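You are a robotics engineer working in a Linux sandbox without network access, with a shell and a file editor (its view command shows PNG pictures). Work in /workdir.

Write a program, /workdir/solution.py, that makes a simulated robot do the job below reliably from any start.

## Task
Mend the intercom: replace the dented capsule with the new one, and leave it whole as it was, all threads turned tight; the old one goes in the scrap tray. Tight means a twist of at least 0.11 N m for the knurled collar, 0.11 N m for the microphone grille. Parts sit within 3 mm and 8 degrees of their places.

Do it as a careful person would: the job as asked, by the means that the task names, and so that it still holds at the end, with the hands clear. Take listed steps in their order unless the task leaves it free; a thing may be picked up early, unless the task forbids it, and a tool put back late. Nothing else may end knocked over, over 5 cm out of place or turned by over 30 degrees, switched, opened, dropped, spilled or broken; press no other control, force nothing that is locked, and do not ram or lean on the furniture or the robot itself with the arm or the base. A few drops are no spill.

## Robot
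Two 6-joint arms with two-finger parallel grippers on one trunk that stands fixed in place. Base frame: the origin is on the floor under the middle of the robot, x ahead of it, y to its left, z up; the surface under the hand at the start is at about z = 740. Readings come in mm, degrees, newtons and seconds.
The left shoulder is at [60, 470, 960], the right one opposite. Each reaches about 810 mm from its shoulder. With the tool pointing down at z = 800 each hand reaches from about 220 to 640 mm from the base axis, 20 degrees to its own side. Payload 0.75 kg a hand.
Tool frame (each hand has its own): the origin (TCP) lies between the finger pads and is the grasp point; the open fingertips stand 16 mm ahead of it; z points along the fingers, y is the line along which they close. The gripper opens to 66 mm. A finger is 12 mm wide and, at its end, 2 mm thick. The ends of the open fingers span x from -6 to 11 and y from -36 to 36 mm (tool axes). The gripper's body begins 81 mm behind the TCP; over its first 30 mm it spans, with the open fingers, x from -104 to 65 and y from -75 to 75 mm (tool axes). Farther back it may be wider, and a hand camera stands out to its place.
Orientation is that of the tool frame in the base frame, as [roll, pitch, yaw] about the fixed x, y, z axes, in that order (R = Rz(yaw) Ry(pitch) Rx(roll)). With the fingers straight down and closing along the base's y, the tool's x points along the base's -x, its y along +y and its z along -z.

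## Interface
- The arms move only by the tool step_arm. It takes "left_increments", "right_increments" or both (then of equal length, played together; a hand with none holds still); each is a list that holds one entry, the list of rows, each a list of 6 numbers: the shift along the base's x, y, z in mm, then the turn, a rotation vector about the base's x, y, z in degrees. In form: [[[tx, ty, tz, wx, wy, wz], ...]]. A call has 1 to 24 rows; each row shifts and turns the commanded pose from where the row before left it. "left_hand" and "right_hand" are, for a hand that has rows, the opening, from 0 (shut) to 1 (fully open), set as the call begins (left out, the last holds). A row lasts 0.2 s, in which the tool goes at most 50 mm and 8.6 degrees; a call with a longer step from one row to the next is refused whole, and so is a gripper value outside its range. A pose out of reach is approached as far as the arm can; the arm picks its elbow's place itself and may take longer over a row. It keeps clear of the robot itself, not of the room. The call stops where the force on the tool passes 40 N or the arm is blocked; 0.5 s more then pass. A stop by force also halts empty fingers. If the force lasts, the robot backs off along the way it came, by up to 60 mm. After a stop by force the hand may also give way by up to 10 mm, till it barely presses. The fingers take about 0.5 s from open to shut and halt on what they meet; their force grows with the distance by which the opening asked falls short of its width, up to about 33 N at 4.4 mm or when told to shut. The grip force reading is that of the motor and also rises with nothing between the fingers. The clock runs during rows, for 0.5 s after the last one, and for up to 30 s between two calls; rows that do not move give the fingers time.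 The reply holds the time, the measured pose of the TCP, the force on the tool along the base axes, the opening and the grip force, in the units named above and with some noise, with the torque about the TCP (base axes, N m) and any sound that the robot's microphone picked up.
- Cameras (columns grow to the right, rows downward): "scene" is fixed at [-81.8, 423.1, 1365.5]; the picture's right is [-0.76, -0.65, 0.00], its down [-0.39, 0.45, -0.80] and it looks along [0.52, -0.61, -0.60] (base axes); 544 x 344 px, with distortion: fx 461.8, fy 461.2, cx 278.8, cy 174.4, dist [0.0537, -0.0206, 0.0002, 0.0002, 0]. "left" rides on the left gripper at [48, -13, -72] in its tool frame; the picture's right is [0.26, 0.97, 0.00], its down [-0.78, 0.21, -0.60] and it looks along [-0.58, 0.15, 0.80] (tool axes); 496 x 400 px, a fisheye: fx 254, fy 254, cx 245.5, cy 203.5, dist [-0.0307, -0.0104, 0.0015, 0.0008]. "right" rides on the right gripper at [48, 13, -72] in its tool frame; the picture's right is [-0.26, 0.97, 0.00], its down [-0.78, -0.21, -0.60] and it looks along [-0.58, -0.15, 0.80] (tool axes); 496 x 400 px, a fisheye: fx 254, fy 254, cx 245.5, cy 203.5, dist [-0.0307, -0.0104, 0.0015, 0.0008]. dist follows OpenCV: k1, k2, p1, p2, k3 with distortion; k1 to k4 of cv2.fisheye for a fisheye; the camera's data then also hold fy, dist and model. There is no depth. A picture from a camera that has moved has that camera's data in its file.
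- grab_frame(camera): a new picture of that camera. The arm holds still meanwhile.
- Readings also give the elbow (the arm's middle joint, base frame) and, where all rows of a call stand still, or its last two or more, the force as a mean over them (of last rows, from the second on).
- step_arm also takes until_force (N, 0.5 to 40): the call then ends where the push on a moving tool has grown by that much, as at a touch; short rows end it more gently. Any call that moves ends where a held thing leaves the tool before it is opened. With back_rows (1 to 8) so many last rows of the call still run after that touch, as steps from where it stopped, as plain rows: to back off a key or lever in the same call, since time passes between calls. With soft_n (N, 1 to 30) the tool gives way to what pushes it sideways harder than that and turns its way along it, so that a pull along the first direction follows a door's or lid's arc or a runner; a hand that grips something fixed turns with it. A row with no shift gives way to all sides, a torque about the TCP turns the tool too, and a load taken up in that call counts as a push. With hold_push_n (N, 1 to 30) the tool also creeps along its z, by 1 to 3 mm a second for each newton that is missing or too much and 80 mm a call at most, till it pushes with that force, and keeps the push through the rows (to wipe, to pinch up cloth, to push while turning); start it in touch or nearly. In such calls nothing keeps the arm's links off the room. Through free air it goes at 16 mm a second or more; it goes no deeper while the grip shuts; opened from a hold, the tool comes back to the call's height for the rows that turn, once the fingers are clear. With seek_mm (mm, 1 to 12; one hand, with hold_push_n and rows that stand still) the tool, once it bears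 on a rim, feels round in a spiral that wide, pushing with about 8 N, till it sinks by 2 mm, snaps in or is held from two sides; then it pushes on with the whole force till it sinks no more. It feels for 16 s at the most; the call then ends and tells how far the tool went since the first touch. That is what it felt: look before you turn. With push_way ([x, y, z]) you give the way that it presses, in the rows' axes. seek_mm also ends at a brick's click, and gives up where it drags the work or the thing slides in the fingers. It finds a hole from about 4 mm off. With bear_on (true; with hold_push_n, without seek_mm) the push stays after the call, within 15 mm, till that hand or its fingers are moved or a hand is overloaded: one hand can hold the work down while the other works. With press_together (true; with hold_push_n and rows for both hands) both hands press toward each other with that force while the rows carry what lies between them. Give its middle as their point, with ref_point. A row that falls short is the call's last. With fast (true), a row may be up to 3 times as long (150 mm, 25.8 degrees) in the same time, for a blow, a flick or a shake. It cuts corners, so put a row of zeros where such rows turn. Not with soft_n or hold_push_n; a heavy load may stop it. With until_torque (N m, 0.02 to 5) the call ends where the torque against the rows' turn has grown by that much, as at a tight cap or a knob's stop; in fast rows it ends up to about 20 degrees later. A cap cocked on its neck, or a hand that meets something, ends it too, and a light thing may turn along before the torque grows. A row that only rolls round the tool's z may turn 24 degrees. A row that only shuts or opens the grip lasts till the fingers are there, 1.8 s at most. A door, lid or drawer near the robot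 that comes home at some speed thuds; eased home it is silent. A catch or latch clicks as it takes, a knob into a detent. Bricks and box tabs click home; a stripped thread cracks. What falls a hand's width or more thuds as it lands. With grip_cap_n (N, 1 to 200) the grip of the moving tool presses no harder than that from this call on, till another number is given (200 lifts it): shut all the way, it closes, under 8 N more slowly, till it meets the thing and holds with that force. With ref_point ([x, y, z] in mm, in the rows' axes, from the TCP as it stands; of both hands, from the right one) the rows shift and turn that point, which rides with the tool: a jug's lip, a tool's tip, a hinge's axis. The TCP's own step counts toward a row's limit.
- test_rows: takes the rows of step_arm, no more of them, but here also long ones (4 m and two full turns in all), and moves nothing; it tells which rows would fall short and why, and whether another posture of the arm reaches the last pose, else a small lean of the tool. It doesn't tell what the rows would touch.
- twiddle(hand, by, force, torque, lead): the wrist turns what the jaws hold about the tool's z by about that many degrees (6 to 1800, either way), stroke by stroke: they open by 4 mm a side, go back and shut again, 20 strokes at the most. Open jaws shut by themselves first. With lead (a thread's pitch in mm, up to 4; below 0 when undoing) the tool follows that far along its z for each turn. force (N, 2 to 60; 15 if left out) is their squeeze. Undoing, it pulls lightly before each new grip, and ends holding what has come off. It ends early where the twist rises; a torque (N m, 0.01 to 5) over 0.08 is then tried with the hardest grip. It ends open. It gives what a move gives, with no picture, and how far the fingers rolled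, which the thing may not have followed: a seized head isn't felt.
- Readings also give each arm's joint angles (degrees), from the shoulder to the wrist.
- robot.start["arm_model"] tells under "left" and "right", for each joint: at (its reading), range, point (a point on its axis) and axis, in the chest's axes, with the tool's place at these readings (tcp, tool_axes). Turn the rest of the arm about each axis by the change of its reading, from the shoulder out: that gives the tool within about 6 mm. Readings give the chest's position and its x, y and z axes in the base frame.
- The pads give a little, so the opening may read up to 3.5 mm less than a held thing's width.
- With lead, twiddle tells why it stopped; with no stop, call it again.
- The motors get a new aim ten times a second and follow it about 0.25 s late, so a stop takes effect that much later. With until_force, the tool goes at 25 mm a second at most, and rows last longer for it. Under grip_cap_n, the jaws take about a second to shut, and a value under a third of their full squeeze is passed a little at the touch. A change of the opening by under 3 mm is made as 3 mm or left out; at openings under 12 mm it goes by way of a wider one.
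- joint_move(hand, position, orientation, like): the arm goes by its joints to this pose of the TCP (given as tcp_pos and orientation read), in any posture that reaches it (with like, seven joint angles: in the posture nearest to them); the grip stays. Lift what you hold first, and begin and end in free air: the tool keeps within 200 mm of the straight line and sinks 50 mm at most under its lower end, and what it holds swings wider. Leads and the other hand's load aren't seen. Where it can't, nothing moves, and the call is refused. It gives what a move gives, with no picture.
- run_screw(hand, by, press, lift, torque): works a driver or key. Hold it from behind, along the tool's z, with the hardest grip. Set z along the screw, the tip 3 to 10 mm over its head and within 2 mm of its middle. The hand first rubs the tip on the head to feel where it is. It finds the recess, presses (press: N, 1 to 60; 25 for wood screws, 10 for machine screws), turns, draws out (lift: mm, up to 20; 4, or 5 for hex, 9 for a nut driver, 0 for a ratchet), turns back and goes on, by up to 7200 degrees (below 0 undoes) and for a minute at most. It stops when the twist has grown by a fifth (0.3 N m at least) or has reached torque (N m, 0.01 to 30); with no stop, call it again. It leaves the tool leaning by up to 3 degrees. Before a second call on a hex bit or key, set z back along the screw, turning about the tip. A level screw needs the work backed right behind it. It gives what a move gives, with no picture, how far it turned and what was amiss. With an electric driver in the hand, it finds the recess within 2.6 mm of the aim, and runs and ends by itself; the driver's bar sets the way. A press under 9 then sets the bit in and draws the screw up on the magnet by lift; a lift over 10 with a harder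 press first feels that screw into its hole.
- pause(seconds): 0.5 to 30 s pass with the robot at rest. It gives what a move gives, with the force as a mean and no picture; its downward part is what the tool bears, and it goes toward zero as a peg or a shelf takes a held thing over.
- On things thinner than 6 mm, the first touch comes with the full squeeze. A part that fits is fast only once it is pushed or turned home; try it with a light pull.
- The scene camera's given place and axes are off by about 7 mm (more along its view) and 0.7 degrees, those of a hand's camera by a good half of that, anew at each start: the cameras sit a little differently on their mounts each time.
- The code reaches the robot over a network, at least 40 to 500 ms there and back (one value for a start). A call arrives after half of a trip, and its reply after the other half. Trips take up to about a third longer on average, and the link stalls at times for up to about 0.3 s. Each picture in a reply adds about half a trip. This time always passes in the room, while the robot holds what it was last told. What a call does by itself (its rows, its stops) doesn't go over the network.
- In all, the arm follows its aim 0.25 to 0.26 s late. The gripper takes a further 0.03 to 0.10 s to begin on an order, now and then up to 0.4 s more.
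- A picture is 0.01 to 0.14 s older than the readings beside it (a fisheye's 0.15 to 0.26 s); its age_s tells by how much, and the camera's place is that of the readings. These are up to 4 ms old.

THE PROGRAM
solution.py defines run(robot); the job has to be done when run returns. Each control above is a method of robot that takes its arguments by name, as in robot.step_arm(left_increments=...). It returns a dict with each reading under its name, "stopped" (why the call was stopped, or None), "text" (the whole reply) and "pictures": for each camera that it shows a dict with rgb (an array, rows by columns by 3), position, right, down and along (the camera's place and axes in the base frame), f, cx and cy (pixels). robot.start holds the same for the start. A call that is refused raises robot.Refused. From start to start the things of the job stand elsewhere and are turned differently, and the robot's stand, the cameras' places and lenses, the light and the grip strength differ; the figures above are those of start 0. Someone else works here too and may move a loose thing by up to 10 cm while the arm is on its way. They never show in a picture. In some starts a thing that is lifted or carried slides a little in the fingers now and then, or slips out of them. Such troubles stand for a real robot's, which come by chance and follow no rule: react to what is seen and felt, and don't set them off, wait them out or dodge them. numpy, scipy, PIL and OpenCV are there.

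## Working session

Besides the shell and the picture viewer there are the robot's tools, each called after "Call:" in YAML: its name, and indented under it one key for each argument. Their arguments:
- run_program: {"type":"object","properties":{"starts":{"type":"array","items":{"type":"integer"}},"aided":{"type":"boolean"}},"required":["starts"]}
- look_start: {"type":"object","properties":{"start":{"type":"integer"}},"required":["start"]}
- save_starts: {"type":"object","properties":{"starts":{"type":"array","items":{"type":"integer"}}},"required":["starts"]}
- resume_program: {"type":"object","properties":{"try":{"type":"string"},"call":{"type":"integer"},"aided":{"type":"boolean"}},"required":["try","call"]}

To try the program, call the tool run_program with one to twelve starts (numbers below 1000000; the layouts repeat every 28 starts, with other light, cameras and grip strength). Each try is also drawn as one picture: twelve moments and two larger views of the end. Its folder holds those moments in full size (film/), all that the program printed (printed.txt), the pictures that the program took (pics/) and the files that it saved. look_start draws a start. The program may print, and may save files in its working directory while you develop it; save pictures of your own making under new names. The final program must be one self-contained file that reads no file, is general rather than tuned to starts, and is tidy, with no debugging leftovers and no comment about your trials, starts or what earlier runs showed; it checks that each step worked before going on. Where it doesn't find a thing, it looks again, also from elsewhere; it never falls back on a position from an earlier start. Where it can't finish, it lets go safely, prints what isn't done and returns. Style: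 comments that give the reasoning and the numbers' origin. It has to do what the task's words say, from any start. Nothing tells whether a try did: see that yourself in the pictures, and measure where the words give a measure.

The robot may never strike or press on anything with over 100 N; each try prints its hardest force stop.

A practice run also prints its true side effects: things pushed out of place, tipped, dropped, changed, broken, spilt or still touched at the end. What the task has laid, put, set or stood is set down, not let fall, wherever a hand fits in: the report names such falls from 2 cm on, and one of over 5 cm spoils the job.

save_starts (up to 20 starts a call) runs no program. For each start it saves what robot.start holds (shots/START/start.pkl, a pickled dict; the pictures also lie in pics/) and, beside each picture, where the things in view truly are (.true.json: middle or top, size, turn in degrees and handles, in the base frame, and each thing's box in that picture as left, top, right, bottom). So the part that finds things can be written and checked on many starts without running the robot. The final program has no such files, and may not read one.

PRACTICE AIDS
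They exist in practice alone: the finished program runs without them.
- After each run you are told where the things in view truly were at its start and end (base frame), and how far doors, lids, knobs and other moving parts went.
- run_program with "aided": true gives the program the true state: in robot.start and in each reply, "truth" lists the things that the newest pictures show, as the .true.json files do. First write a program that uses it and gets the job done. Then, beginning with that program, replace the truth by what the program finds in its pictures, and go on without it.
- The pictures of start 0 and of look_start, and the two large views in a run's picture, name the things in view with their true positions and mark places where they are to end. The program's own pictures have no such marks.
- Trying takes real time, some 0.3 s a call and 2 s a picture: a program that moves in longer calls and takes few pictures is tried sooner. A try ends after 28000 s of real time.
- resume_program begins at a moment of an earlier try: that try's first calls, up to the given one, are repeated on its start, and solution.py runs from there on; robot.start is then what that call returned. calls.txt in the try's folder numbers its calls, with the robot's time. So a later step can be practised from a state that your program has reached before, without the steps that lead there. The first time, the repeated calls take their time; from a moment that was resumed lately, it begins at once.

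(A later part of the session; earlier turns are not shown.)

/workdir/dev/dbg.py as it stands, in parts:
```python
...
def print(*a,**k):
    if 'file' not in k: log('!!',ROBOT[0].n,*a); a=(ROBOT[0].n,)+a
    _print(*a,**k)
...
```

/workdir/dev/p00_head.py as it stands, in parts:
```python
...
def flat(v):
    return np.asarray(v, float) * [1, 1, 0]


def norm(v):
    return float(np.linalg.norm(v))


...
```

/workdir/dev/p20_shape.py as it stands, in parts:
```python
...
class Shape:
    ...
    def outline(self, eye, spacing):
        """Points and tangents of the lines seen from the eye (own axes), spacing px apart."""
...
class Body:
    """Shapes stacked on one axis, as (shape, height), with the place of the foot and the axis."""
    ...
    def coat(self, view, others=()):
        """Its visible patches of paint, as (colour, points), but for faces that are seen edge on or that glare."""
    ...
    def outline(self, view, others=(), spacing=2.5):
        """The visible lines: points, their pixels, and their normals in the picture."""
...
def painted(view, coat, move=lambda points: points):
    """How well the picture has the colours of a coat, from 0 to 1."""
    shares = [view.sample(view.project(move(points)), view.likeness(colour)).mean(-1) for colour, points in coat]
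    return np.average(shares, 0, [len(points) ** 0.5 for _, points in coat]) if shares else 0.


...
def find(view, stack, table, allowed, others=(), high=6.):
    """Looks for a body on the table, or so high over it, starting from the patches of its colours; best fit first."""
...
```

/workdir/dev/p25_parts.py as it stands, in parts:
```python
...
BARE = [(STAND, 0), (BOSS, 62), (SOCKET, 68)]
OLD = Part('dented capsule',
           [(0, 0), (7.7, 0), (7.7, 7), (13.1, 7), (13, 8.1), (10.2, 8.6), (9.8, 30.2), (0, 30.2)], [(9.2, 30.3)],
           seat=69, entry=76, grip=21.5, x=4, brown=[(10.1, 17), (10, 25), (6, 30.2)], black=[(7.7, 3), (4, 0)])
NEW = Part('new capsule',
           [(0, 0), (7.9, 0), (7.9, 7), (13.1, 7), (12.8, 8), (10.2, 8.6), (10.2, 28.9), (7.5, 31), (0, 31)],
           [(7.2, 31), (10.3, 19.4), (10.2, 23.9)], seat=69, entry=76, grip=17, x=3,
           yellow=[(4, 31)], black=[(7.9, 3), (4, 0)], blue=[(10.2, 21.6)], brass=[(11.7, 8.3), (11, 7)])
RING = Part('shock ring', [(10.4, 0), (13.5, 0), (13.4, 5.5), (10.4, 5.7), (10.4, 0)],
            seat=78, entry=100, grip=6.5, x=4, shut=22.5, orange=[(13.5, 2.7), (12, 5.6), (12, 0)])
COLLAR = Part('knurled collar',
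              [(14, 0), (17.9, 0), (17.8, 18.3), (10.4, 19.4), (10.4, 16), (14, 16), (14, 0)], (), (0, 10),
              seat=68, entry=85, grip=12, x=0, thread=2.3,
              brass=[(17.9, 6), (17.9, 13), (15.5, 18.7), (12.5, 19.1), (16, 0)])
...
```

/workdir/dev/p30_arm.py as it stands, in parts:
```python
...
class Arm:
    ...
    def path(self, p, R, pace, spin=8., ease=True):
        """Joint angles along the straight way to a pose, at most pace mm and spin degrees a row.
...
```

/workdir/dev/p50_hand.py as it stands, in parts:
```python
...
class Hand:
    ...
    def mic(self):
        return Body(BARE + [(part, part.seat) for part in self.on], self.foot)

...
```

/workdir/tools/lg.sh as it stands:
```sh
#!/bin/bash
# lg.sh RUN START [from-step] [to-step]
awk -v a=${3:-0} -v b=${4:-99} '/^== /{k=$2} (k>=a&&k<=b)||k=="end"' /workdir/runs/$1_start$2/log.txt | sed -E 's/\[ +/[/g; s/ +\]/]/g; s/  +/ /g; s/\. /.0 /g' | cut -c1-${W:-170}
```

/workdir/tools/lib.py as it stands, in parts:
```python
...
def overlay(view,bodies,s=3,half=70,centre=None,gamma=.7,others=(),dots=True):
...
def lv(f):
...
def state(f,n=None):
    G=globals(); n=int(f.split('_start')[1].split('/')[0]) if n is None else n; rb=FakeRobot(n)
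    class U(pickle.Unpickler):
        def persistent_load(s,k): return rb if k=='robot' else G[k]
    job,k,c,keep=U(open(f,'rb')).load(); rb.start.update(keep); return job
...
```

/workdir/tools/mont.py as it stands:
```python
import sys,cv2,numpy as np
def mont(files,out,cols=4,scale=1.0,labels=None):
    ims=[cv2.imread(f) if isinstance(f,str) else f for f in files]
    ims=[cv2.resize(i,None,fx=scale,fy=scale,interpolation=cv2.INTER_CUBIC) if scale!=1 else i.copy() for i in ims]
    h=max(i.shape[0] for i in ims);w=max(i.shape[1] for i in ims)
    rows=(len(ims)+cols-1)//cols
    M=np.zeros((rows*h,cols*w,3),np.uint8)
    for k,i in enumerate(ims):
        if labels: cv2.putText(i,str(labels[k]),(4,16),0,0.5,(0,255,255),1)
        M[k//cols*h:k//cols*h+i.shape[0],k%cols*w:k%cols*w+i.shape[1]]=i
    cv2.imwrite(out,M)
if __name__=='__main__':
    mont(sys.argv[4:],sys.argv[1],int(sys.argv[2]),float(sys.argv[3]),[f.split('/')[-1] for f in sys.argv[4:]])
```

Call:
run_program:
  starts: [221,224,225,226,227,229,230,232,234,235,236,237]
  aided: true

```text
start 221: the program ran to its end; ended at 1776 s after 1066 calls; force stops 0; side effects: none; picture: runs/078_start221/film.png
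truly, at the start (base frame, mm): intercom microphone middle [382.0, -225.0, 778.0], turned -54.0 degrees; new capsule middle [363.0, -384.0, 752.0], turned -97.0 degrees; microphone grille middle [382.0, -225.0, 831.0], turned -54.0 degrees; scrap tray top [365.0, -41.0, 744.0], turned -86.0 degrees; scrap tray middle [365.0, -41.0, 751.0], turned -86.0 degrees; capsule board middle [431.0, -406.0, 748.0], turned -99.0 degrees; intercom leaflet middle [619.0, -180.0, 873.0], turned -84.0 degrees; t-shirt middle [548.0, 255.0, 751.0], its own corners (two of the hem, then the upper outer ends) [[705.0, 301.0, 749.0], [705.0, 209.0, 750.0], [603.0, 155.0, 750.0], [603.0, 356.0, 750.0]], the middle of its top edge [731.0, 255.0, 742.0], 29% lying open
truly, at the end (base frame, mm): intercom microphone middle [382.0, -227.0, 778.0], turned -55.0 degrees; new capsule middle [382.0, -227.0, 825.0], turned 53.0 degrees; microphone grille middle [382.0, -227.0, 831.0], turned 8.0 degrees; dented capsule middle [363.0, -40.0, 759.0], turned -51.0 degrees; scrap tray top [365.0, -41.0, 744.0], turned -86.0 degrees; scrap tray middle [365.0, -41.0, 751.0], turned -86.0 degrees; intercom leaflet middle [619.0, -180.0, 873.0], turned -84.0 degrees; t-shirt middle [548.0, 255.0, 751.0], its own corners (two of the hem, then the upper outer ends) [[705.0, 301.0, 749.0], [705.0, 209.0, 750.0], [603.0, 155.0, 750.0], [603.0, 356.0, 750.0]], the middle of its top edge [731.0, 255.0, 742.0], 29% lying open; capsule board middle [431.0, -406.0, 748.0], turned -99.0 degrees
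343 Trying again, since the arm was stopped on its way.
561 Trying again, since the knurled collar has shifted in the fingers.
1066 done 1066 1773

start 224: the program ran to its end; ended at 1527 s after 911 calls; force stops 0; side effects: none; picture: runs/078_start224/film.png
truly, at the start (base frame, mm): intercom microphone middle [346.0, -49.0, 778.0], turned -62.0 degrees; new capsule middle [436.0, -285.0, 763.0], turned -135.0 degrees; microphone grille middle [346.0, -49.0, 831.0], turned -62.0 degrees; scrap tray top [438.0, 122.0, 744.0], turned -115.0 degrees; scrap tray middle [438.0, 122.0, 751.0], turned -115.0 degrees; capsule board middle [421.0, -257.0, 748.0], turned -81.0 degrees; intercom leaflet middle [638.0, -56.0, 873.0], turned -92.0 degrees
truly, at the end (base frame, mm): intercom microphone middle [344.0, -48.0, 778.0], turned -63.0 degrees; microphone grille middle [344.0, -48.0, 831.0], turned 14.0 degrees; dented capsule middle [441.0, 124.0, 759.0], turned -85.0 degrees; scrap tray top [438.0, 122.0, 744.0], turned -115.0 degrees; scrap tray middle [438.0, 122.0, 751.0], turned -115.0 degrees; intercom leaflet middle [638.0, -56.0, 873.0], turned -92.0 degrees; t-shirt middle [598.0, 405.0, 751.0], its own corners (two of the hem, then the upper outer ends) [[755.0, 450.0, 749.0], [755.0, 358.0, 750.0], [653.0, 305.0, 750.0], [653.0, 506.0, 750.0]], the middle of its top edge [781.0, 405.0, 742.0], 29% lying open; capsule board middle [420.0, -256.0, 748.0], turned -81.0 degrees
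911 done 911 1524

start 225: the program ran to its end; ended at 1108 s after 850 calls; force stops 0; side effects: none; picture: runs/078_start225/film.png
truly, at the start (base frame, mm): intercom microphone middle [366.0, -116.0, 778.0], turned -90.0 degrees; new capsule middle [405.0, -291.0, 764.0], turned 58.0 degrees; microphone grille middle [366.0, -116.0, 831.0], turned -90.0 degrees; scrap tray top [431.0, 114.0, 744.0], turned -68.0 degrees; scrap tray middle [431.0, 114.0, 751.0], turned -68.0 degrees; intercom leaflet middle [675.0, -35.0, 873.0], turned -103.0 degrees; capsule board middle [411.0, -267.0, 748.0], turned -102.0 degrees
truly, at the end (base frame, mm): intercom microphone middle [364.0, -116.0, 778.0], turned -88.0 degrees; new capsule middle [364.0, -116.0, 825.0], turned 85.0 degrees; microphone grille middle [364.0, -116.0, 831.0], turned 5.0 degrees; dented capsule middle [428.0, 101.0, 756.0], turned 151.0 degrees; scrap tray top [431.0, 114.0, 744.0], turned -68.0 degrees; scrap tray middle [431.0, 114.0, 751.0], turned -68.0 degrees; intercom leaflet middle [675.0, -35.0, 873.0], turned -103.0 degrees; capsule board middle [412.0, -266.0, 748.0], turned -101.0 degrees; t-shirt middle [598.0, 405.0, 751.0], its own corners (two of the hem, then the upper outer ends) [[755.0, 450.0, 749.0], [755.0, 358.0, 750.0], [653.0, 305.0, 750.0], [653.0, 506.0, 750.0]], the middle of its top edge [781.0, 405.0, 742.0], 29% lying open
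850 done 850 1107

start 226: the program ran to its end; ended at 1265 s after 930 calls; force stops 0; side effects: none; picture: runs/078_start226/film.png
truly, at the start (base frame, mm): intercom microphone middle [323.0, -152.0, 778.0], turned -114.0 degrees; new capsule middle [387.0, -310.0, 763.0], turned -118.0 degrees; microphone grille middle [323.0, -152.0, 831.0], turned -114.0 degrees; scrap tray top [368.0, 76.0, 744.0], turned -74.0 degrees; capsule board middle [415.0, -342.0, 748.0], turned -81.0 degrees; scrap tray middle [368.0, 76.0, 751.0], turned -74.0 degrees; intercom leaflet middle [623.0, -176.0, 873.0], turned -79.0 degrees
truly, at the end (base frame, mm): intercom microphone middle [323.0, -152.0, 778.0], turned -114.0 degrees; new capsule middle [323.0, -152.0, 825.0], turned -87.0 degrees; microphone grille middle [323.0, -152.0, 831.0], turned -49.0 degrees; dented capsule middle [375.0, 84.0, 759.0], turned -119.0 degrees; scrap tray top [369.0, 77.0, 744.0], turned -74.0 degrees; scrap tray middle [369.0, 77.0, 751.0], turned -74.0 degrees; t-shirt middle [548.0, 305.0, 751.0], its own corners (two of the hem, then the upper outer ends) [[705.0, 350.0, 749.0], [705.0, 258.0, 750.0], [603.0, 205.0, 750.0], [603.0, 406.0, 750.0]], the middle of its top edge [731.0, 305.0, 742.0], 29% lying open; intercom leaflet middle [623.0, -176.0, 873.0], turned -79.0 degrees; capsule board middle [416.0, -342.0, 748.0], turned -81.0 degrees
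930 done 930 1263

start 227: the program ran to its end; ended at 1354 s after 855 calls; force stops 0; side effects: none; picture: runs/078_start227/film.png
truly, at the start (base frame, mm): intercom microphone middle [353.0, -125.0, 778.0], turned -112.0 degrees; new capsule middle [449.0, -303.0, 763.0], turned 119.0 degrees; microphone grille middle [353.0, -125.0, 831.0], turned -112.0 degrees; scrap tray top [433.0, 108.0, 744.0], turned -87.0 degrees; scrap tray middle [433.0, 108.0, 751.0], turned -87.0 degrees; capsule board middle [406.0, -295.0, 748.0], turned -64.0 degrees; intercom leaflet middle [621.0, -153.0, 873.0], turned -86.0 degrees; t-shirt middle [548.0, 355.0, 751.0], its own corners (two of the hem, then the upper outer ends) [[705.0, 400.0, 749.0], [705.0, 308.0, 750.0], [603.0, 255.0, 750.0], [603.0, 456.0, 750.0]], the middle of its top edge [731.0, 355.0, 742.0], 29% lying open
truly, at the end (base frame, mm): intercom microphone middle [353.0, -126.0, 778.0], turned -113.0 degrees; new capsule middle [353.0, -126.0, 825.0], turned 155.0 degrees; microphone grille middle [353.0, -126.0, 831.0], turned -25.0 degrees; dented capsule middle [425.0, 103.0, 756.0], turned -60.0 degrees; scrap tray top [432.0, 108.0, 744.0], turned -87.0 degrees; scrap tray middle [432.0, 108.0, 751.0], turned -87.0 degrees; intercom leaflet middle [621.0, -153.0, 873.0], turned -86.0 degrees; t-shirt middle [548.0, 355.0, 751.0], its own corners (two of the hem, then the upper outer ends) [[705.0, 400.0, 749.0], [705.0, 308.0, 750.0], [603.0, 255.0, 750.0], [603.0, 456.0, 750.0]], the middle of its top edge [731.0, 355.0, 742.0], 29% lying open; capsule board middle [405.0, -295.0, 748.0], turned -64.0 degrees
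855 done 855 1352

start 229: the program ran to its end; ended at 1333 s after 1128 calls; force stops 0; side effects: none; picture: runs/078_start229/film.png
truly, at the start (base frame, mm): intercom microphone middle [362.0, -67.0, 778.0], turned -66.0 degrees; new capsule middle [533.0, -323.0, 752.0], turned 55.0 degrees; microphone grille middle [362.0, -67.0, 831.0], turned -66.0 degrees; scrap tray top [428.0, 132.0, 744.0], turned -100.0 degrees; capsule board middle [458.0, -310.0, 748.0], turned -95.0 degrees; scrap tray middle [428.0, 132.0, 751.0], turned -100.0 degrees; intercom leaflet middle [647.0, -157.0, 873.0], turned -91.0 degrees
truly, at the end (base frame, mm): intercom microphone middle [357.0, -67.0, 778.0], turned -60.0 degrees; microphone grille middle [357.0, -67.0, 831.0], turned -6.0 degrees; dented capsule middle [429.0, 135.0, 759.0], turned -86.0 degrees; scrap tray top [428.0, 132.0, 744.0], turned -100.0 degrees; scrap tray middle [428.0, 132.0, 751.0], turned -100.0 degrees; t-shirt middle [598.0, 355.0, 751.0], its own corners (two of the hem, then the upper outer ends) [[755.0, 400.0, 749.0], [755.0, 308.0, 750.0], [653.0, 255.0, 750.0], [653.0, 456.0, 750.0]], the middle of its top edge [781.0, 355.0, 742.0], 29% lying open; intercom leaflet middle [647.0, -157.0, 873.0], turned -91.0 degrees; capsule board middle [458.0, -310.0, 748.0], turned -95.0 degrees
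1128 done 1128 1332

start 230: the program ran to its end; ended at 1542 s after 1101 calls; force stops 0; side effects: none; picture: runs/078_start230/film.png
truly, at the start (base frame, mm): intercom microphone middle [334.0, -69.0, 778.0], turned -96.0 degrees; new capsule middle [375.0, -189.0, 752.0], turned 1.0 degrees; microphone grille middle [334.0, -69.0, 831.0], turned -96.0 degrees; scrap tray top [371.0, 122.0, 744.0], turned -83.0 degrees; capsule board middle [397.0, -263.0, 748.0], turned -79.0 degrees; scrap tray middle [371.0, 122.0, 751.0], turned -83.0 degrees; intercom leaflet middle [614.0, -12.0, 873.0], turned -99.0 degrees
truly, at the end (base frame, mm): intercom microphone middle [334.0, -70.0, 778.0], turned -95.0 degrees; new capsule middle [334.0, -70.0, 825.0], turned -48.0 degrees; microphone grille middle [334.0, -70.0, 831.0], turned -41.0 degrees; dented capsule middle [368.0, 111.0, 756.0], turned -6.0 degrees; scrap tray top [371.0, 122.0, 744.0], turned -83.0 degrees; scrap tray middle [371.0, 122.0, 751.0], turned -83.0 degrees; intercom leaflet middle [614.0, -12.0, 873.0], turned -99.0 degrees; t-shirt middle [548.0, 405.0, 751.0], its own corners (two of the hem, then the upper outer ends) [[705.0, 450.0, 749.0], [705.0, 358.0, 750.0], [603.0, 305.0, 750.0], [603.0, 506.0, 750.0]], the middle of its top edge [731.0, 405.0, 742.0], 29% lying open; capsule board middle [397.0, -263.0, 748.0], turned -79.0 degrees
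1101 done 1101 1540

start 232: the program ran to its end; ended at 1154 s after 863 calls; force stops 0; side effects: none; picture: runs/078_start232/film.png
truly, at the start (base frame, mm): intercom microphone middle [270.0, -243.0, 778.0], turned -114.0 degrees; new capsule middle [391.0, -269.0, 763.0], turned -179.0 degrees; microphone grille middle [270.0, -243.0, 831.0], turned -114.0 degrees; scrap tray top [380.0, 96.0, 744.0], turned -109.0 degrees; scrap tray middle [380.0, 96.0, 751.0], turned -109.0 degrees; capsule board middle [418.0, -298.0, 748.0], turned -87.0 degrees; intercom leaflet middle [626.0, -51.0, 873.0], turned -101.0 degrees
truly, at the end (base frame, mm): intercom microphone middle [268.0, -249.0, 778.0], turned -117.0 degrees; new capsule middle [268.0, -249.0, 825.0], turned -167.0 degrees; microphone grille middle [268.0, -249.0, 831.0], turned -42.0 degrees; dented capsule middle [382.0, 98.0, 759.0], turned -104.0 degrees; scrap tray top [380.0, 96.0, 744.0], turned -109.0 degrees; scrap tray middle [380.0, 96.0, 751.0], turned -109.0 degrees; intercom leaflet middle [626.0, -51.0, 873.0], turned -101.0 degrees; t-shirt middle [548.0, 355.0, 751.0], its own corners (two of the hem, then the upper outer ends) [[705.0, 401.0, 749.0], [705.0, 309.0, 750.0], [603.0, 255.0, 750.0], [603.0, 456.0, 750.0]], the middle of its top edge [731.0, 355.0, 742.0], 29% lying open; capsule board middle [418.0, -299.0, 748.0], turned -87.0 degrees
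863 done 863 1153

start 234: the program ran to its end; ended at 1210 s after 891 calls; force stops 0; side effects: none; picture: runs/078_start234/film.png
truly, at the start (base frame, mm): intercom microphone middle [431.0, -144.0, 778.0], turned -137.0 degrees; new capsule middle [451.0, -327.0, 763.0], turned 128.0 degrees; microphone grille middle [431.0, -144.0, 831.0], turned -137.0 degrees; scrap tray top [430.0, 51.0, 744.0], turned -76.0 degrees; scrap tray middle [430.0, 51.0, 751.0], turned -76.0 degrees; capsule board middle [447.0, -300.0, 748.0], turned -70.0 degrees; intercom leaflet middle [661.0, -96.0, 873.0], turned -81.0 degrees
truly, at the end (base frame, mm): intercom microphone middle [428.0, -143.0, 778.0], turned -138.0 degrees; new capsule middle [428.0, -143.0, 825.0], turned 142.0 degrees; microphone grille middle [428.0, -143.0, 831.0], turned -49.0 degrees; dented capsule middle [433.0, 57.0, 759.0], turned -109.0 degrees; scrap tray top [431.0, 52.0, 744.0], turned -76.0 degrees; scrap tray middle [431.0, 52.0, 751.0], turned -76.0 degrees; intercom leaflet middle [661.0, -96.0, 873.0], turned -81.0 degrees; capsule board middle [447.0, -299.0, 748.0], turned -70.0 degrees; t-shirt middle [598.0, 355.0, 751.0], its own corners (two of the hem, then the upper outer ends) [[755.0, 401.0, 749.0], [755.0, 309.0, 750.0], [653.0, 255.0, 750.0], [653.0, 456.0, 750.0]], the middle of its top edge [781.0, 355.0, 742.0], 29% lying open
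366 Trying again, since the shock ring is not where it was.
891 done 891 1209

start 235: the program ran to its end; ended at 1397 s after 907 calls; force stops 0; side effects: none; picture: runs/078_start235/film.png
truly, at the start (base frame, mm): intercom microphone middle [276.0, -140.0, 778.0], turned -60.0 degrees; new capsule middle [381.0, -263.0, 763.0], turned -107.0 degrees; microphone grille middle [276.0, -140.0, 831.0], turned -60.0 degrees; scrap tray top [396.0, 146.0, 744.0], turned -69.0 degrees; scrap tray middle [396.0, 146.0, 751.0], turned -69.0 degrees; capsule board middle [413.0, -268.0, 748.0], turned -92.0 degrees; intercom leaflet middle [627.0, -123.0, 873.0], turned -89.0 degrees
truly, at the end (base frame, mm): intercom microphone middle [273.0, -142.0, 778.0], turned -53.0 degrees; microphone grille middle [273.0, -142.0, 831.0], turned 12.0 degrees; dented capsule middle [396.0, 146.0, 759.0], turned 8.0 degrees; scrap tray top [396.0, 146.0, 744.0], turned -69.0 degrees; scrap tray middle [396.0, 146.0, 751.0], turned -69.0 degrees; t-shirt middle [548.0, 405.0, 751.0], its own corners (two of the hem, then the upper outer ends) [[705.0, 450.0, 749.0], [705.0, 358.0, 750.0], [603.0, 305.0, 750.0], [603.0, 506.0, 750.0]], the middle of its top edge [731.0, 405.0, 742.0], 29% lying open; intercom leaflet middle [627.0, -123.0, 873.0], turned -89.0 degrees; capsule board middle [413.0, -268.0, 748.0], turned -92.0 degrees
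907 done 907 1395

start 236: the program ran to its end; ended at 1269 s after 935 calls; force stops 0; side effects: none; picture: runs/078_start236/film.png
truly, at the start (base frame, mm): intercom microphone middle [340.0, -56.0, 778.0], turned -65.0 degrees; new capsule middle [333.0, -243.0, 752.0], turned -36.0 degrees; microphone grille middle [340.0, -56.0, 831.0], turned -65.0 degrees; scrap tray top [559.0, 3.0, 744.0], turned -162.0 degrees; intercom leaflet middle [624.0, -246.0, 873.0], turned -139.0 degrees; capsule board middle [269.0, -284.0, 748.0], turned -128.0 degrees; scrap tray middle [559.0, 3.0, 751.0], turned -162.0 degrees
truly, at the end (base frame, mm): intercom microphone middle [339.0, -59.0, 778.0], turned -54.0 degrees; new capsule middle [339.0, -59.0, 825.0], turned 25.0 degrees; microphone grille middle [339.0, -59.0, 831.0], turned 9.0 degrees; dented capsule middle [552.0, 5.0, 759.0], turned -68.0 degrees; scrap tray top [559.0, 3.0, 744.0], turned -162.0 degrees; scrap tray middle [559.0, 3.0, 751.0], turned -162.0 degrees; intercom leaflet middle [624.0, -246.0, 873.0], turned -139.0 degrees; t-shirt middle [851.0, 76.0, 751.0], its own corners (two of the hem, then the upper outer ends) [[994.0, -3.0, 749.0], [929.0, -68.0, 750.0], [819.0, -34.0, 750.0], [961.0, 108.0, 750.0]], the middle of its top edge [980.0, -54.0, 742.0], 29% lying open; capsule board middle [269.0, -284.0, 748.0], turned -128.0 degrees
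935 done 935 1268

start 237: the program ran to its end; ended at 2119 s after 1382 calls; force stops 0; side effects: none; picture: runs/078_start237/film.png
truly, at the start (base frame, mm): intercom microphone middle [337.0, -92.0, 778.0], turned -102.0 degrees; new capsule middle [520.0, -207.0, 752.0], turned -60.0 degrees; microphone grille middle [337.0, -92.0, 831.0], turned -102.0 degrees; scrap tray top [468.0, 167.0, 744.0], turned -62.0 degrees; scrap tray middle [468.0, 167.0, 751.0], turned -62.0 degrees; capsule board middle [444.0, -246.0, 748.0], turned -89.0 degrees; intercom leaflet middle [677.0, -54.0, 873.0], turned -96.0 degrees
truly, at the end (base frame, mm): intercom microphone middle [335.0, -98.0, 778.0], turned -93.0 degrees; microphone grille middle [335.0, -98.0, 831.0], turned 124.0 degrees; dented capsule middle [467.0, 170.0, 759.0], turned -29.0 degrees; scrap tray top [469.0, 167.0, 744.0], turned -62.0 degrees; scrap tray middle [469.0, 167.0, 751.0], turned -62.0 degrees; t-shirt middle [598.0, 405.0, 751.0], its own corners (two of the hem, then the upper outer ends) [[755.0, 451.0, 749.0], [755.0, 359.0, 750.0], [653.0, 305.0, 750.0], [653.0, 506.0, 750.0]], the middle of its top edge [781.0, 405.0, 742.0], 29% lying open; intercom leaflet middle [677.0, -54.0, 873.0], turned -96.0 degrees; capsule board middle [444.0, -246.0, 748.0], turned -89.0 degrees
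256 Trying again, since the arm was stopped on its way.
286 Trying again, since there is no room for the hand.
432 Trying again, since the arm was stopped on its way.
579 Trying again, since the new capsule is not where it was.
623 Trying again, since the new capsule is not where it was.
1382 done 1382 2117
```

```bash
cd /workdir; python3 tools/sm.py 078 | grep -v "row 1 .*held thing left" | cut -c1-200; echo; W=400 tools/lg.sh 078 237 11 11 | grep -vE " see | held " | head -50
```

```text
221 tray -1,-2 z759; lift 13 9 11 11; short -0|-0|2 13 ~8 -0|-1|2 -0; sit k-2/.08 n-0/.81 s5/.73 k4/.87 k2/.85 p0/.95 g0/.87 g-0/.89; tw 56:38* 56:40*; snap 18
      >> 342 step_arm heard: thud | stopped in row 8 (right hand): the held thing left the tool; the commanded pose is now the measured 
      !! 343 Trying again, since the arm was stopped on its way.
      !! 561 Trying again, since the knurled collar has shifted in the fingers.
224 tray -3,2 z759; lift 11 9 10 10; short 1|1|2 0|-2|2 -0; sit n0/.73 s4/.69 k2/.78 k2/.76 p1/.85 g0/.87 g0/.87; tw 56:35* 53:60*; snap 26
225 tray 11,-8 z756; lift 14 13 12 8; short 5 ~-0|23 ~15 0|2 12 ~6 0|-0|1 -0; sit n-0/.84 s3/.81 k1/.88 k1/.86 p-0/.89 g0/.88 g0/.92; tw 58:40* 49:25*; snap 14
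226 tray -5,8 z759; lift 12 14 14 8; short 5 ~5 4 ~2 2 ~-1|1|3 13 ~8 -0|2|3 -0; sit n0/.72 s3/.73 k1/.86 k2/.79 p-0/.85 g0/.84 g0/.86; tw 54:30* 57:55*; snap 26
227 tray 5,-7 z756; lift 10 10 10 10; short 3 ~0|22 ~17 12 ~6 -0|0 -0|3 ~-6|2 0; sit n0/.84 s1/.81 k0/.86 k2/.83 p0/.92 g0/.83 g0/.83; tw 54:55* 54:72*; snap 26
229 tray -3,0 z759; lift 12 11 10 11; short 0|1|2 -0|-1|1 -0; sit n0/.79 s5/.73 k1/.85 k-1/.84 p0/.85 g0/.86 g0/.87; tw 54:43* 51:26*; snap 14
230 tray 11,-4 z756; lift 14 10 13 11; short 1|20 ~14 1|2 13 ~7 0|-1|2 2 ~-1; sit n0/.76 s1/.78 k0/.82 k2/.8 p-0/.82 g0/.84 g0/.85; tw 56:47* 56:40*; snap 18
232 tray -3,1 z759; lift 14 10 12 12; short 0|-1|2 0|-1|2 2; sit n-0/.79 s2/.76 k2/.81 k2/.79 p0/.93 g0/.64 g0/.69; tw 55:46* 55:49*; snap 14
234 tray -4,3 z759; lift 12 11 9 8; short -0|21 ~16 12 ~3 3 ~3 3|3 13 ~7 -0|-1|3 1; sit n0/.81 s2/.74 s1/.79 k-0/.87 k2/.89 p0/.94 g0/.86 g0/.88; tw 54:31* 54:37*; snap 18
      >> 353 step_arm stopped in row 3 (right hand): the held thing left the tool; the commanded pose is now the measured one
      !! 366 Trying again, since the shock ring is not where it was.
235 tray 0,0 z759; lift 11 11 12 9; short -1|22 ~18 1|1 -0|-1|2 4 ~0; sit n0/.77 s1/.76 k-0/.83 k-2/.82 p0/.84 g0/.82 g0/.85; tw 50:24* 54:27*; snap 22
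236 tray 6,-4 z759; lift 12 8 12 12; short -1|23 ~15 2 ~0|3 14 ~8 7 ~-1|-0|1 -1; sit n-1/.83 s0/.67 k2/.74 k1/.87 p0/.93 g0/.85 g0/.86; tw 54:41* 55:71*; snap 26
237 tray -4,-0 z759; lift 12 9 10 15; short -0|1|2 1|-2|3 3 ~-1; sit p4/.29 d0/.31 n-1/.47 d0/.27 n-0/.46 n0/.83 s1/.76 k3/.89 k2/.86 p-0/.89 g0/.84 g0/.88; tw 55:40* 56:56*; snap 22
      >> 255 step_arm heard: thud | stopped in row 7 (right hand): the held thing left the tool; the commanded pose is now the measured 
      !! 256 Trying again, since the arm was stopped on its way.
      !! 286 Trying again, since there is no room for the hand.
      >> 431 step_arm heard: thud | stopped in row 9 (right hand): the held thing left the tool; the commanded pose is now the measured 
      !! 432 Trying again, since the arm was stopped on its way.
      !! 579 Trying again, since the new capsule is not where it was.
      !! 623 Trying again, since the new capsule is not where it was.

== 11 put on the grille call 1055 t 1616 [interco 335 -97 778 y-99 t0]
 choose of 84 cost 6+3 [258.7 -195.0 767.3] yaw -216 lean 0 side 0
 1070 shut grille [-0.5 -0.0 38.5] w 47.5 p [260.9 -198.4 778.] q [-1.0 38.5 -95.5]
 1116 feel False 890.5->849.1 of 848.1 1.4/2 0.9/2 0.8/1 1.0/2 0.3/1 0.8/2 1.5/2 0.8/1 1.0/2 lat [-0.3 1.7]
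 1116 short 2.84
 1121 feel True 848.0->844.0 of 835.2 -0.2/2 0.7/1 2.0/4 3.3/8 lat [0.3 1.3]
 1121 short 2.64
 1122 push -5 False [337.9 -101.6 841.7] F [-0.3 -1.0 5.]
 1123 stirred -0.86
 lowered True sag [0.05, -0.03, -0.02, -0.04, 0.02, 0.06] [0.08, -0.08, -0.02, -0.14, -0.12, 0.05]
 1126 let go grille [337.3 -102.6 802.9] [-0.2 0.4]
 1128 sit grille [0.0 -0.1 0.3] 0.78 0.84
 1142 shut grille [-0.5 0.0 38.6] w 49.1 p [337.0 -103.1 842.2] q [-1.1 62.2 -164.3]
 1143 push -14 False [337.2 -103.2 840.6] F [1.5 1.9 18.8]
 1167 let go grille [336.9 -103.9 799.6] [-0.1 0.]
 1181 shut grille [0.0 0.0 37.4] w 48.6 p [336.8 -103.0 840.5] q [-1.1 62.2 -164.6]
 1182 push -14 False [337.0 -103.2 840.3] F [-0.3 -0.9 18.4]
 1188 let go grille [336.2 -102.3 798.5] [0.2 0.1]
 1194 shut grille [0.0 -0.0 38.4] w 48.2 p [336.6 -102.4 841.2] q [-0.9 62.6 -109.9]
 1195 push -14 False [337.1 -102.7 839.1] F [1.6 1.5 17.1]
 1216 let go grille [337.1 -103.1 799.4] [0.0 0.1]
 1224 shut grille [0.6 0.0 38.4] w 48.6 p [336.3 -103.1 840.6] q [-0.8 62.6 -164.5]
 1225 push -14 False [336.1 -103.7 837.6] F [2.9 3.6 16.1]
 1251 let go grille [336.9 -101.7 798.2] [0.0 -0.2]
 twist 56 7 4 -2 1 8 4 6 7 5 1 4 3 -6 3 6 0 4 7 -3 3 5 3 0 2 5 4 2 6 -2 -1 3 1 7 6 -3 8 1 -1 5 -1 4 -3 5 0 1 4 3 9 1 11 22 21* 24 24* 59 56*
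 1254 sit grille [-0.1 -0.0 0.2] 0.86 0.88
== end 1382 2116.8 [interco 335 -98 778 y-93 t0] [new cap 335 -98 825 y44 t0] [microph 335 -98 831 y124 t0] [dented 467 170 759 y-29 t0] [scrap t 469 167 751 y-62 t0] [t-shirt 598 405 751 y0 tNone] [interco 677 -54 873 y-96 t0] [capsule 444 -246 748 y-89 t0]
!! 1382 done 1382 2117
```

```bash
cd /workdir; W=160 tools/lg.sh 078 237 4 7 | grep -vE " see mic| feel | short" | head -90
```

```text
== 4 take off the pop filter call 406 t 556 [interco 335 -93 778 y-100 t0]
 421 shut pop fi [2.6 -0.0 21.8] w 33.0 p [340.7 -95.3 850.] q [-0.9 65.3 -4.8]
 425 lift [8.8 0.1] 0.91
 427 held pop fi [2.9 0.0 21.3] -0.2 w 33.0 <[0.3 0.0 -0.5] -0 1.00 0.99> <[0.3 -0.0 -0.3] 1 1.00 1.00> [pop fil 336 -93 859 y-101 t1]
 choose of 330 cost 2+0 [472.3 -153.2 760.8] yaw 38 lean 0 side 0
 >> 431 step_arm heard: thud | stopped in row 9 (right hand): the held thing left the tool; the commanded pose is now the measured one
!! 432 Trying again, since the arm was stopped on its way.
 441 sit pop filter [-0.0 -0.0 3.7] 0.51 0.29
 450 inspect new ca [354.6 -90.0 761.1] -> [372.5 -128.0 746.4] tilt 98 gap -5 0.61 [new cap 521 -484 755 y-26 t0]
 455 inspect grille [261.0 -198.1 768.3] -> [261.0 -198.8 768.5] tilt 1 gap 0 0.77 [microph 260 -193 768 y-127 t0]
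 460 inspect pop fi [470.1 -155.0 750.3] -> [469.0 -154.8 748.7] tilt 0 gap -2 0.98 [pop fil 468 -152 751 y-116 t0]
== 5 take off the knurled collar call 460 t 650 [interco 335 -93 778 y-100 t0]
 475 shut knurle [-0.1 0.0 22.9] w 35.2 p [337.6 -98.1 831.4] q [-1.0 61.8 155.5]
 476 push -10 False [337.9 -98.1 831.4] F [3.2 4.1 14.8]
 484 let go knurle [336.8 -99.9 807.7] [-0.4 0.1]
 502 shut knurle [0.2 -0.0 23.5] w 35.4 p [337.6 -99.7 831.9] q [-0.6 61.4 154.9]
 505 let go knurle [337.4 -99.6 808.9] [0.1 -0.]
 515 shut knurle [0.4 0.0 22.7] w 34.3 p [336.7 -101.6 830.5] q [-0.5 61.5 154.9]
 520 lift [10.2 -0.1] 0.80
 522 held knurle [1.9 -0.0 20.3] 0.2 w 34.1 <[1.4 -0.1 -2.5] 0 0.73 0.78> <[1.4 -0.1 -2.5] -0 0.74 0.79> [knurled 334 -95 862 y118 t1]
 twist -3*
 choose of 330 cost 2+0 [336.4 -258.9 759.8] yaw 37 lean -0 side 0
 529 held knurle [1.8 -0.0 20.3] 0.2 w 34.1 <[-0.1 -0.1 0.1] 0 0.84 0.83> <[-0.2 -0.1 0.1] -0 0.87 0.84> [knurled 334 -256 770 y-54 t1]
 538 let go knurle [334.5 -261.2 740.5] [-0.2 -0.1]
== 6 take off the dented capsule call 538 t 796 [interco 335 -95 778 y-99 t0]
 549 shut dented+shock [4.0 0.0 32.4] w 18.5 p [340.0 -96.0 841.4] q [-0.8 63.7 -4.3]
 550 push 4 False [339.9 -96.3 841.6] F [0.0 -0.4 -9.9]
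 >> 551 step_arm heard: pop
 556 lift [14.8 0.2] 0.91
 558 held dented+shock [5.0 0.0 31.4] -0.1 w 18.3 <[1.0 0.0 -0.9] -0 0.72 0.64> <[1.3 -0.1 1.] 3 0.77 0.68> [dented 336 -95 844 y-113 t1]
 choose of 330 cost 0+0 [384.6 -333.0 770.9] yaw 23 lean 0 side 0
 563 held dented+shock [4.8 -0.0 33.7] -0.1 w 18.0 <[-0.2 -0.2 2.3] -0 0.74 0.77> <[0.0 -0.4 4.] 3 0.86 0.83> [dented 378 -331 774 y-143 t1]
 572 let go dented+shock [380.9 -334.4 740.8] [0.2 0.1]
== 7 put on the new capsule call 572 t 851 [interco 336 -96 778 y-99 t0]
 choose of 54 cost 0+291 [379.5 -135.6 753.3] yaw -48 lean 36 side 0
 579 see new ca [351.5 -118.1 763.9] d [-11.1 -1.6 14.5] tilt [75.7 66.3] 0.29 0.39
!! 579 Trying again, since the new capsule is not where it was.
 587 sit dented capsule [-0.1 -0.0 0.5] 0.39 0.31
 587 sit new capsule [-0.1 -0.0 -1.1] 0.32 0.47
 595 inspect new ca [372.5 -128.0 746.4] -> [381.9 -102.2 743.9] tilt 98 gap -8 0.83 [new cap 521 -484 755 y-26 t0]
 600 inspect grille [261.0 -198.8 768.5] -> [260.9 -191.5 757.9] tilt 0 gap -10 0.65 [microph 260 -193 768 y-127 t0]
 605 inspect pop fi [469.0 -154.8 748.7] -> [469.0 -155.3 749.8] tilt 0 gap -1 0.97 [pop fil 468 -152 751 y-116 t0]
 610 inspect knurle [334.5 -261.2 749.3] -> [334.3 -261.4 749.6] tilt 0 gap 0 0.88 [knurled 334 -258 750 y-54 t0]
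 615 inspect dented+shock [380.9 -334.4 754.7] -> [382.2 -333.6 753.7] tilt 0 gap -1 0.83 [dented 381 -332 755 y-143 t0]
 choose of 54 cost 127+289 [385.7 -102.2 754.9] yaw -179 lean -27 side 0
 623 see new ca [371.8 -107.9 756.3] d [5.1 -4.9 10.] tilt [-3.9 98.8] 0.37 0.28
!! 623 Trying again, since the new capsule is not where it was.
 633 sit dented capsule [0.0 0.0 0.5] 0.31 0.27
 633 sit new capsule [0.2 -0.1 -0.2] 0.35 0.46
 641 inspect new ca [381.9 -102.2 743.9] -> none [new cap 521 -484 755 y-26 t0]
 664 inspect new ca [528.7 -489.4 750.9] -> [523.1 -483.6 750.7] tilt 1 gap -4 0.76 [new cap 521 -484 755 y-26 t0]
 664 located new capsule [523.1 -483.6 750.7] [0.1 0.6] 0.76 [new cap 521 -484 755 y-26 t0]
 670 inspect grille [260.9 -191.5 757.9] -> [258.6 -194.5 757.8] tilt 1 gap -11 0.60 [microph 260 -193 768 y-127 t0]
 674 inspect pop fi [469.0 -155.3 749.8] -> [468.8 -155.1 749.6] tilt 0 gap -1 0.98 [pop fil 468 -152 751 y-116 t0]
 679 inspect knurle [334.3 -261.4 749.6] -> [334.5 -261.2 749.2] tilt 0 gap -0 0.87 [knurled 334 -258 750 y-54 t0]
 684 inspect dented+shock [382.2 -333.6 753.7] -> [382.9 -334.1 752.5] tilt 1 gap -2 0.85 [dented 381 -332 755 y-143 t0]
 choose of 84 cost 1+0 [525.8 -484.4 763.2] yaw -17 lean 0 side 0
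 691 see new ca [521.7 -484.6 737.4] d [-1.3 -1.1 2.2] tilt [0.0 0.] 0.79 0.80
 693 see new ca [521.8 -484.3 738.6] d [0.1 0.4 1.2] tilt [0.0 0.] 0.82 0.86
 702 see new ca [522.0 -484.4 738.7] d [0.2 -0.1 0.1] tilt [0.1 0.1] 0.77 0.85
 704 shut new ca [2.9 0.0 27.9] w 18.3 p [524.8 -485.7 766.5] q [-1.4 53.3 11.]
 706 held new ca [3.9 -0.0 27.4] 0.1 w 18.3 <[1.1 -0.4 -0.5] 0 0.86 0.90> <[1.3 -0.4 -0.6] 1 0.85 0.90> [new cap 519 -485 783 y-28 t0]
 710 held new ca [3.6 -0.0 28.6] 0.1 w 18.3 <[-0.4 -0.3 1.2] 0 0.75 0.78> <[0.3 -0.4 1.6] 2 0.79 0.81> [new cap 337 -97 857 y38 t0]
 716 held new ca [3.4 -0.0 29.] 0.1 w 18.3 <[-0.1 -0.4 0.4] 0 0.82 0.86> <[-0.2 -0.4 0.4] 0 0.81 0.85> [new cap 337 -97 841 y38 t0]
 722 held new ca [3.3 -0.0 29.2] 0.1 w 18.3 <[-0.1 -0.4 0.2] 0 0.75 0.78> <[-0.4 -0.4 -0.] -1 0.76 0.79> [new cap 335 -98 835 y37 t0]
 724 held new ca [3.5 -0.0 28.8] 0.1 w 18.3 <[0.2 -0.3 -0.4] 0 0.72 0.79> <[0.1 -0.4 -0.4] -0 0.72 0.79> [new cap 336 -97 836 y37 t0]
 lowered True sag [0.03, -0.0, 0.2, 0.02, 0.01, 0.18] [0.03, -0.07, 0.08, -0.11, -0.06, -0.1]
 732 let go new ca [338.7 -100.1 808.7] [0.2 -0.2]
 749 shut new ca [2.4 0.0 27.6] w 18.3 p [340.9 -98.3 839.1] q [-1.1 63.1 -4.3]
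 750 push -10 False [340.6 -97.9 839.1] F [1.5 1.6 16.8]
 751 push -14 False [340.7 -97.7 839.] F [0.8 0.0 20.6]
 752 push -18 False [340.6 -97.9 838.8] F [0.5 0.1 21.9]
 >> 753 step_arm heard: snap
 753 push -22 False [340.5 -98.4 835.6] F [1.6 1.2 23.4]
 757 let go new ca [338.8 -100.1 807.7] [0.2 0.1]
 759 sit new capsule [-0.0 0.1 0.1] 0.78 0.83
== end 1382 2116.8 [interco 335 -98 778 y-93 t0] [new cap 335 -98 825 y44 t0] [microph 335 -98 831 y124 t0] [dented 467 170 759 y-29 t0] [scrap t 469 167 751 y-
!! 1382 done 1382 2117
```

```bash
cd /workdir; W=160 tools/lg.sh 078 237 1 2 | grep -vE " see | feel | short" | head -50; cd tools; python3 cr2.py 200 1 3 078:237:intercom:450,595 2>&1 | tail -1; cat cr2.py
```

```text
== 1 find the new capsule call 28 t 54 [interco 337 -92 778 y-102 t0]
 38 inspect new ca [523.4 -209.6 746.9] -> [523.2 -208.8 747.] tilt 98 gap -4 0.84 [new cap 520 -207 752 y-60 t98]
 38 located new capsule [523.2 -208.8 747.] [-7.0 97.4] 0.84 [new cap 520 -207 752 y-60 t98]
 choose of 54 cost 100+0 [521.7 -208.9 757.8] yaw -176 lean 0 side 0
 60 shut new ca [-14.2 -0.0 7.8] w 22.2 p [519.6 -208.5 756.6] q [-0.8 63.2 -159.1]
 62 held new ca [-14.5 -0.0 4.9] -96.3 w 22.2 <[-0.3 -0.2 -2.9] -96 0.58 0.53> <[-0.1 -0.2 -3.6] -98 0.59 0.54> [new cap 519 -206 782 y-60 t98]
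 choose of 341 cost 4+0 [395.5 -380.5 758.1] yaw -45 lean -2 side 0
 199 held new ca [-14.5 -0.0 4.4] -96.3 w 22.2 <[-0.0 -0.2 -0.5] -96 0.62 0.60> <[-0.3 -0.3 1.1] -91 0.67 0.62> [new cap 394 -378 782 y70 t98]
 217 let go new ca [408.1 -390.6 752.8] [-69.7 -69.3]
 226 inspect new ca [397.3 -379.7 751.5] -> [395.8 -379.3 750.5] tilt 98 gap -1 0.81 [new cap 397 -378 752 y71 t98]
 choose of 54 cost 0+0 [388.3 -372.1 757.4] yaw -224 lean 36 side 0
 250 shut new ca [15.8 0.0 19.6] w 24.0 p [398.2 -371.8 765.9] q [-71.6 36.6 -42.8]
 252 held new ca [15.7 -0.0 18.4] 62.3 w 24.0 <[-0.1 -0.2 -1.2] 62 0.61 0.75> <[-0.1 -0.2 -1.2] 62 0.61 0.76> [new cap 400 -376 783 y77 t98]
 choose of 1364 cost 22+7 [389.2 -374.2 763.7] yaw -45 lean -56 side 0
 >> 255 step_arm heard: thud | stopped in row 7 (right hand): the held thing left the tool; the commanded pose is now the measured one
!! 256 Trying again, since the arm was stopped on its way.
 274 inspect new ca [414.6 -389.3 755.] -> none [new cap 521 -484 755 y-26 t0]
 286 inspect new ca [375.6 -122.3 748.8] -> [377.3 -96.2 750.5] tilt 98 gap -1 0.65 [new cap 521 -484 755 y-26 t0]
 286 located new capsule [377.3 -96.2 750.5] [-6.4 97.6] 0.65 [new cap 521 -484 755 y-26 t0]
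!! 286 Trying again, since there is no room for the hand.
 305 inspect new ca [377.3 -96.2 750.5] -> none [new cap 521 -484 755 y-26 t0]
 327 inspect new ca [380.4 -106.0 769.3] -> [354.6 -90.0 761.1] tilt 0 gap 6 0.56 [new cap 521 -484 755 y-26 t0]
 327 located new capsule [354.6 -90.0 761.1] [-0.0 0.] 0.56 [new cap 521 -484 755 y-26 t0]
== 2 bring the microphone within reach call 327 t 404 [interco 337 -92 778 y-102 t0]
== end 1382 2116.8 [interco 335 -98 778 y-93 t0] [new cap 335 -98 825 y44 t0] [microph 335 -98 831 y124 t0] [dented 467 170 759 y-29 t0] [scrap t 469 167 751 y-
!! 1382 done 1382 2117
"""cr2.py half scale cols RUN:START:name:n1,n2 ...   crops centred on the true place of a thing"""
from lib import *
half,s,cols=int(sys.argv[1]),float(sys.argv[2]),int(sys.argv[3]); ims=[]; labs=[]
for a in sys.argv[4:]:
    run,st,name,ns=a.split(':')
    for n in ns.split(','):
        v=lv(f'/workdir/runs/{run}_start{st}/{n}'); v.hidden[:]=False
        T=[t for t in v.truth or [] if name in t['name'] and 'centre' in t]
        c=v.project(np.array(T[0]['centre'],float)) if T else v.project(v.tool[1]+v.tool[0][:,2]*25)
        ims.append(overlay(v,[],s,half,centre=np.clip(c,0,450),gamma=.7)); labs.append(f"{n} t{T[0]['tilt'] if T else '?'}")
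mont(ims,'/workdir/pics/m1.png',cols,labels=labs)
```

```bash
cd /workdir; cat > tools/t21.py <<'E'
import sys; sys.path.insert(0,'/workdir/tools')
from lib import *
d='/workdir/runs/078_start237/'
job=state(glob.glob(d+'step2_*.pkl')[0],13); job7=state(glob.glob(d+'step7_*.pkl')[0],13)
ns=sorted(int(os.path.basename(f)[:-5]) for f in glob.glob(d+'*.view')); ims=[];labs=[]
for n in [n for n in ns if 274<n<=286 or 318<n<=327 or 587<n<=595 or 441<n<=450]:
    v=lv(d+str(n)); mic=(job if n<400 else job7).mic()
    if 400<n<500: mic=Body(BARE+[(p,p.seat) for p in (OLD,RING,COLLAR)],job7.foot)
    f=find(v,NEW,job.table.z,lambda p:norm(flat(p-job.foot))<90,[mic],20.)
    if f:
        b=f[0]; print(n,b.middle,b.axis,round(b.support,2),round(b.match,2),[(c,len(p),round(float(painted(v,[(c,p)])),2)) for c,p in b.coat(v,[mic])],len(b.outline(v,[mic])[0]),len(b.outline(v,[])[0]))
        ims.append(overlay(v,[b],3,55,others=[mic])); labs.append(f'{n} {b.match:.2f}')
mont(ims,'/workdir/pics/m1.png',4,labels=labs)
E
python3 tools/t21.py
```

```text
279 [ 375.59 -122.08  748.96] [ 0. -0.  1.] 0.61 0.45 [('blue', 4, 0.34)] 18 30
282 [377.3  -96.04 750.38] [ 0.99  0.07 -0.14] 0.48 0.65 [('black', 6, 0.98), ('blue', 6, 0.77)] 50 93
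286 [ 362.13 -112.03  761.38] [-0.  0. -1.] 0.37 0.41 [('black', 22, 1.0), ('blue', 5, 0.48), ('brass', 11, 0.0)] 69 103
319 [ 380.39 -105.96  769.25] [ 0.99 -0.07 -0.14] 0.37 0.46 [('black', 4, 0.84), ('blue', 7, 0.92), ('brass', 6, 0.0)] 90 90
323 [354.64 -89.97 761.06] [0. 0. 1.] 0.51 0.56 [('blue', 4, 0.6)] 35 100
327 [ 371.53 -129.    748.84] [ 0.61 -0.78 -0.15] 0.48 0.54 [('black', 6, 0.83), ('blue', 7, 0.96), ('brass', 6, 0.0)] 97 120
446 [ 372.97 -128.63  761.17] [-0.02 -0.99 -0.14] 0.42 0.62 [('black', 7, 1.0), ('blue', 7, 0.83)] 94 95
450 [ 371.66 -124.89  744.33] [ 0.77 -0.62 -0.14] 0.45 0.45 [('blue', 5, 0.92), ('brass', 5, 0.0)] 59 118
591 [ 379.71 -112.31  751.56] [-0.  0. -1.] 0.44 0.44 [('black', 22, 0.95), ('brass', 12, 0.0)] 59 108
595 [ 349.6  -114.39  764.9 ] [-0.   -0.01 -1.  ] 0.49 0.36 [('black', 4, 0.99), ('blue', 5, 0.22), ('brass', 8, 0.0)] 49 106
```

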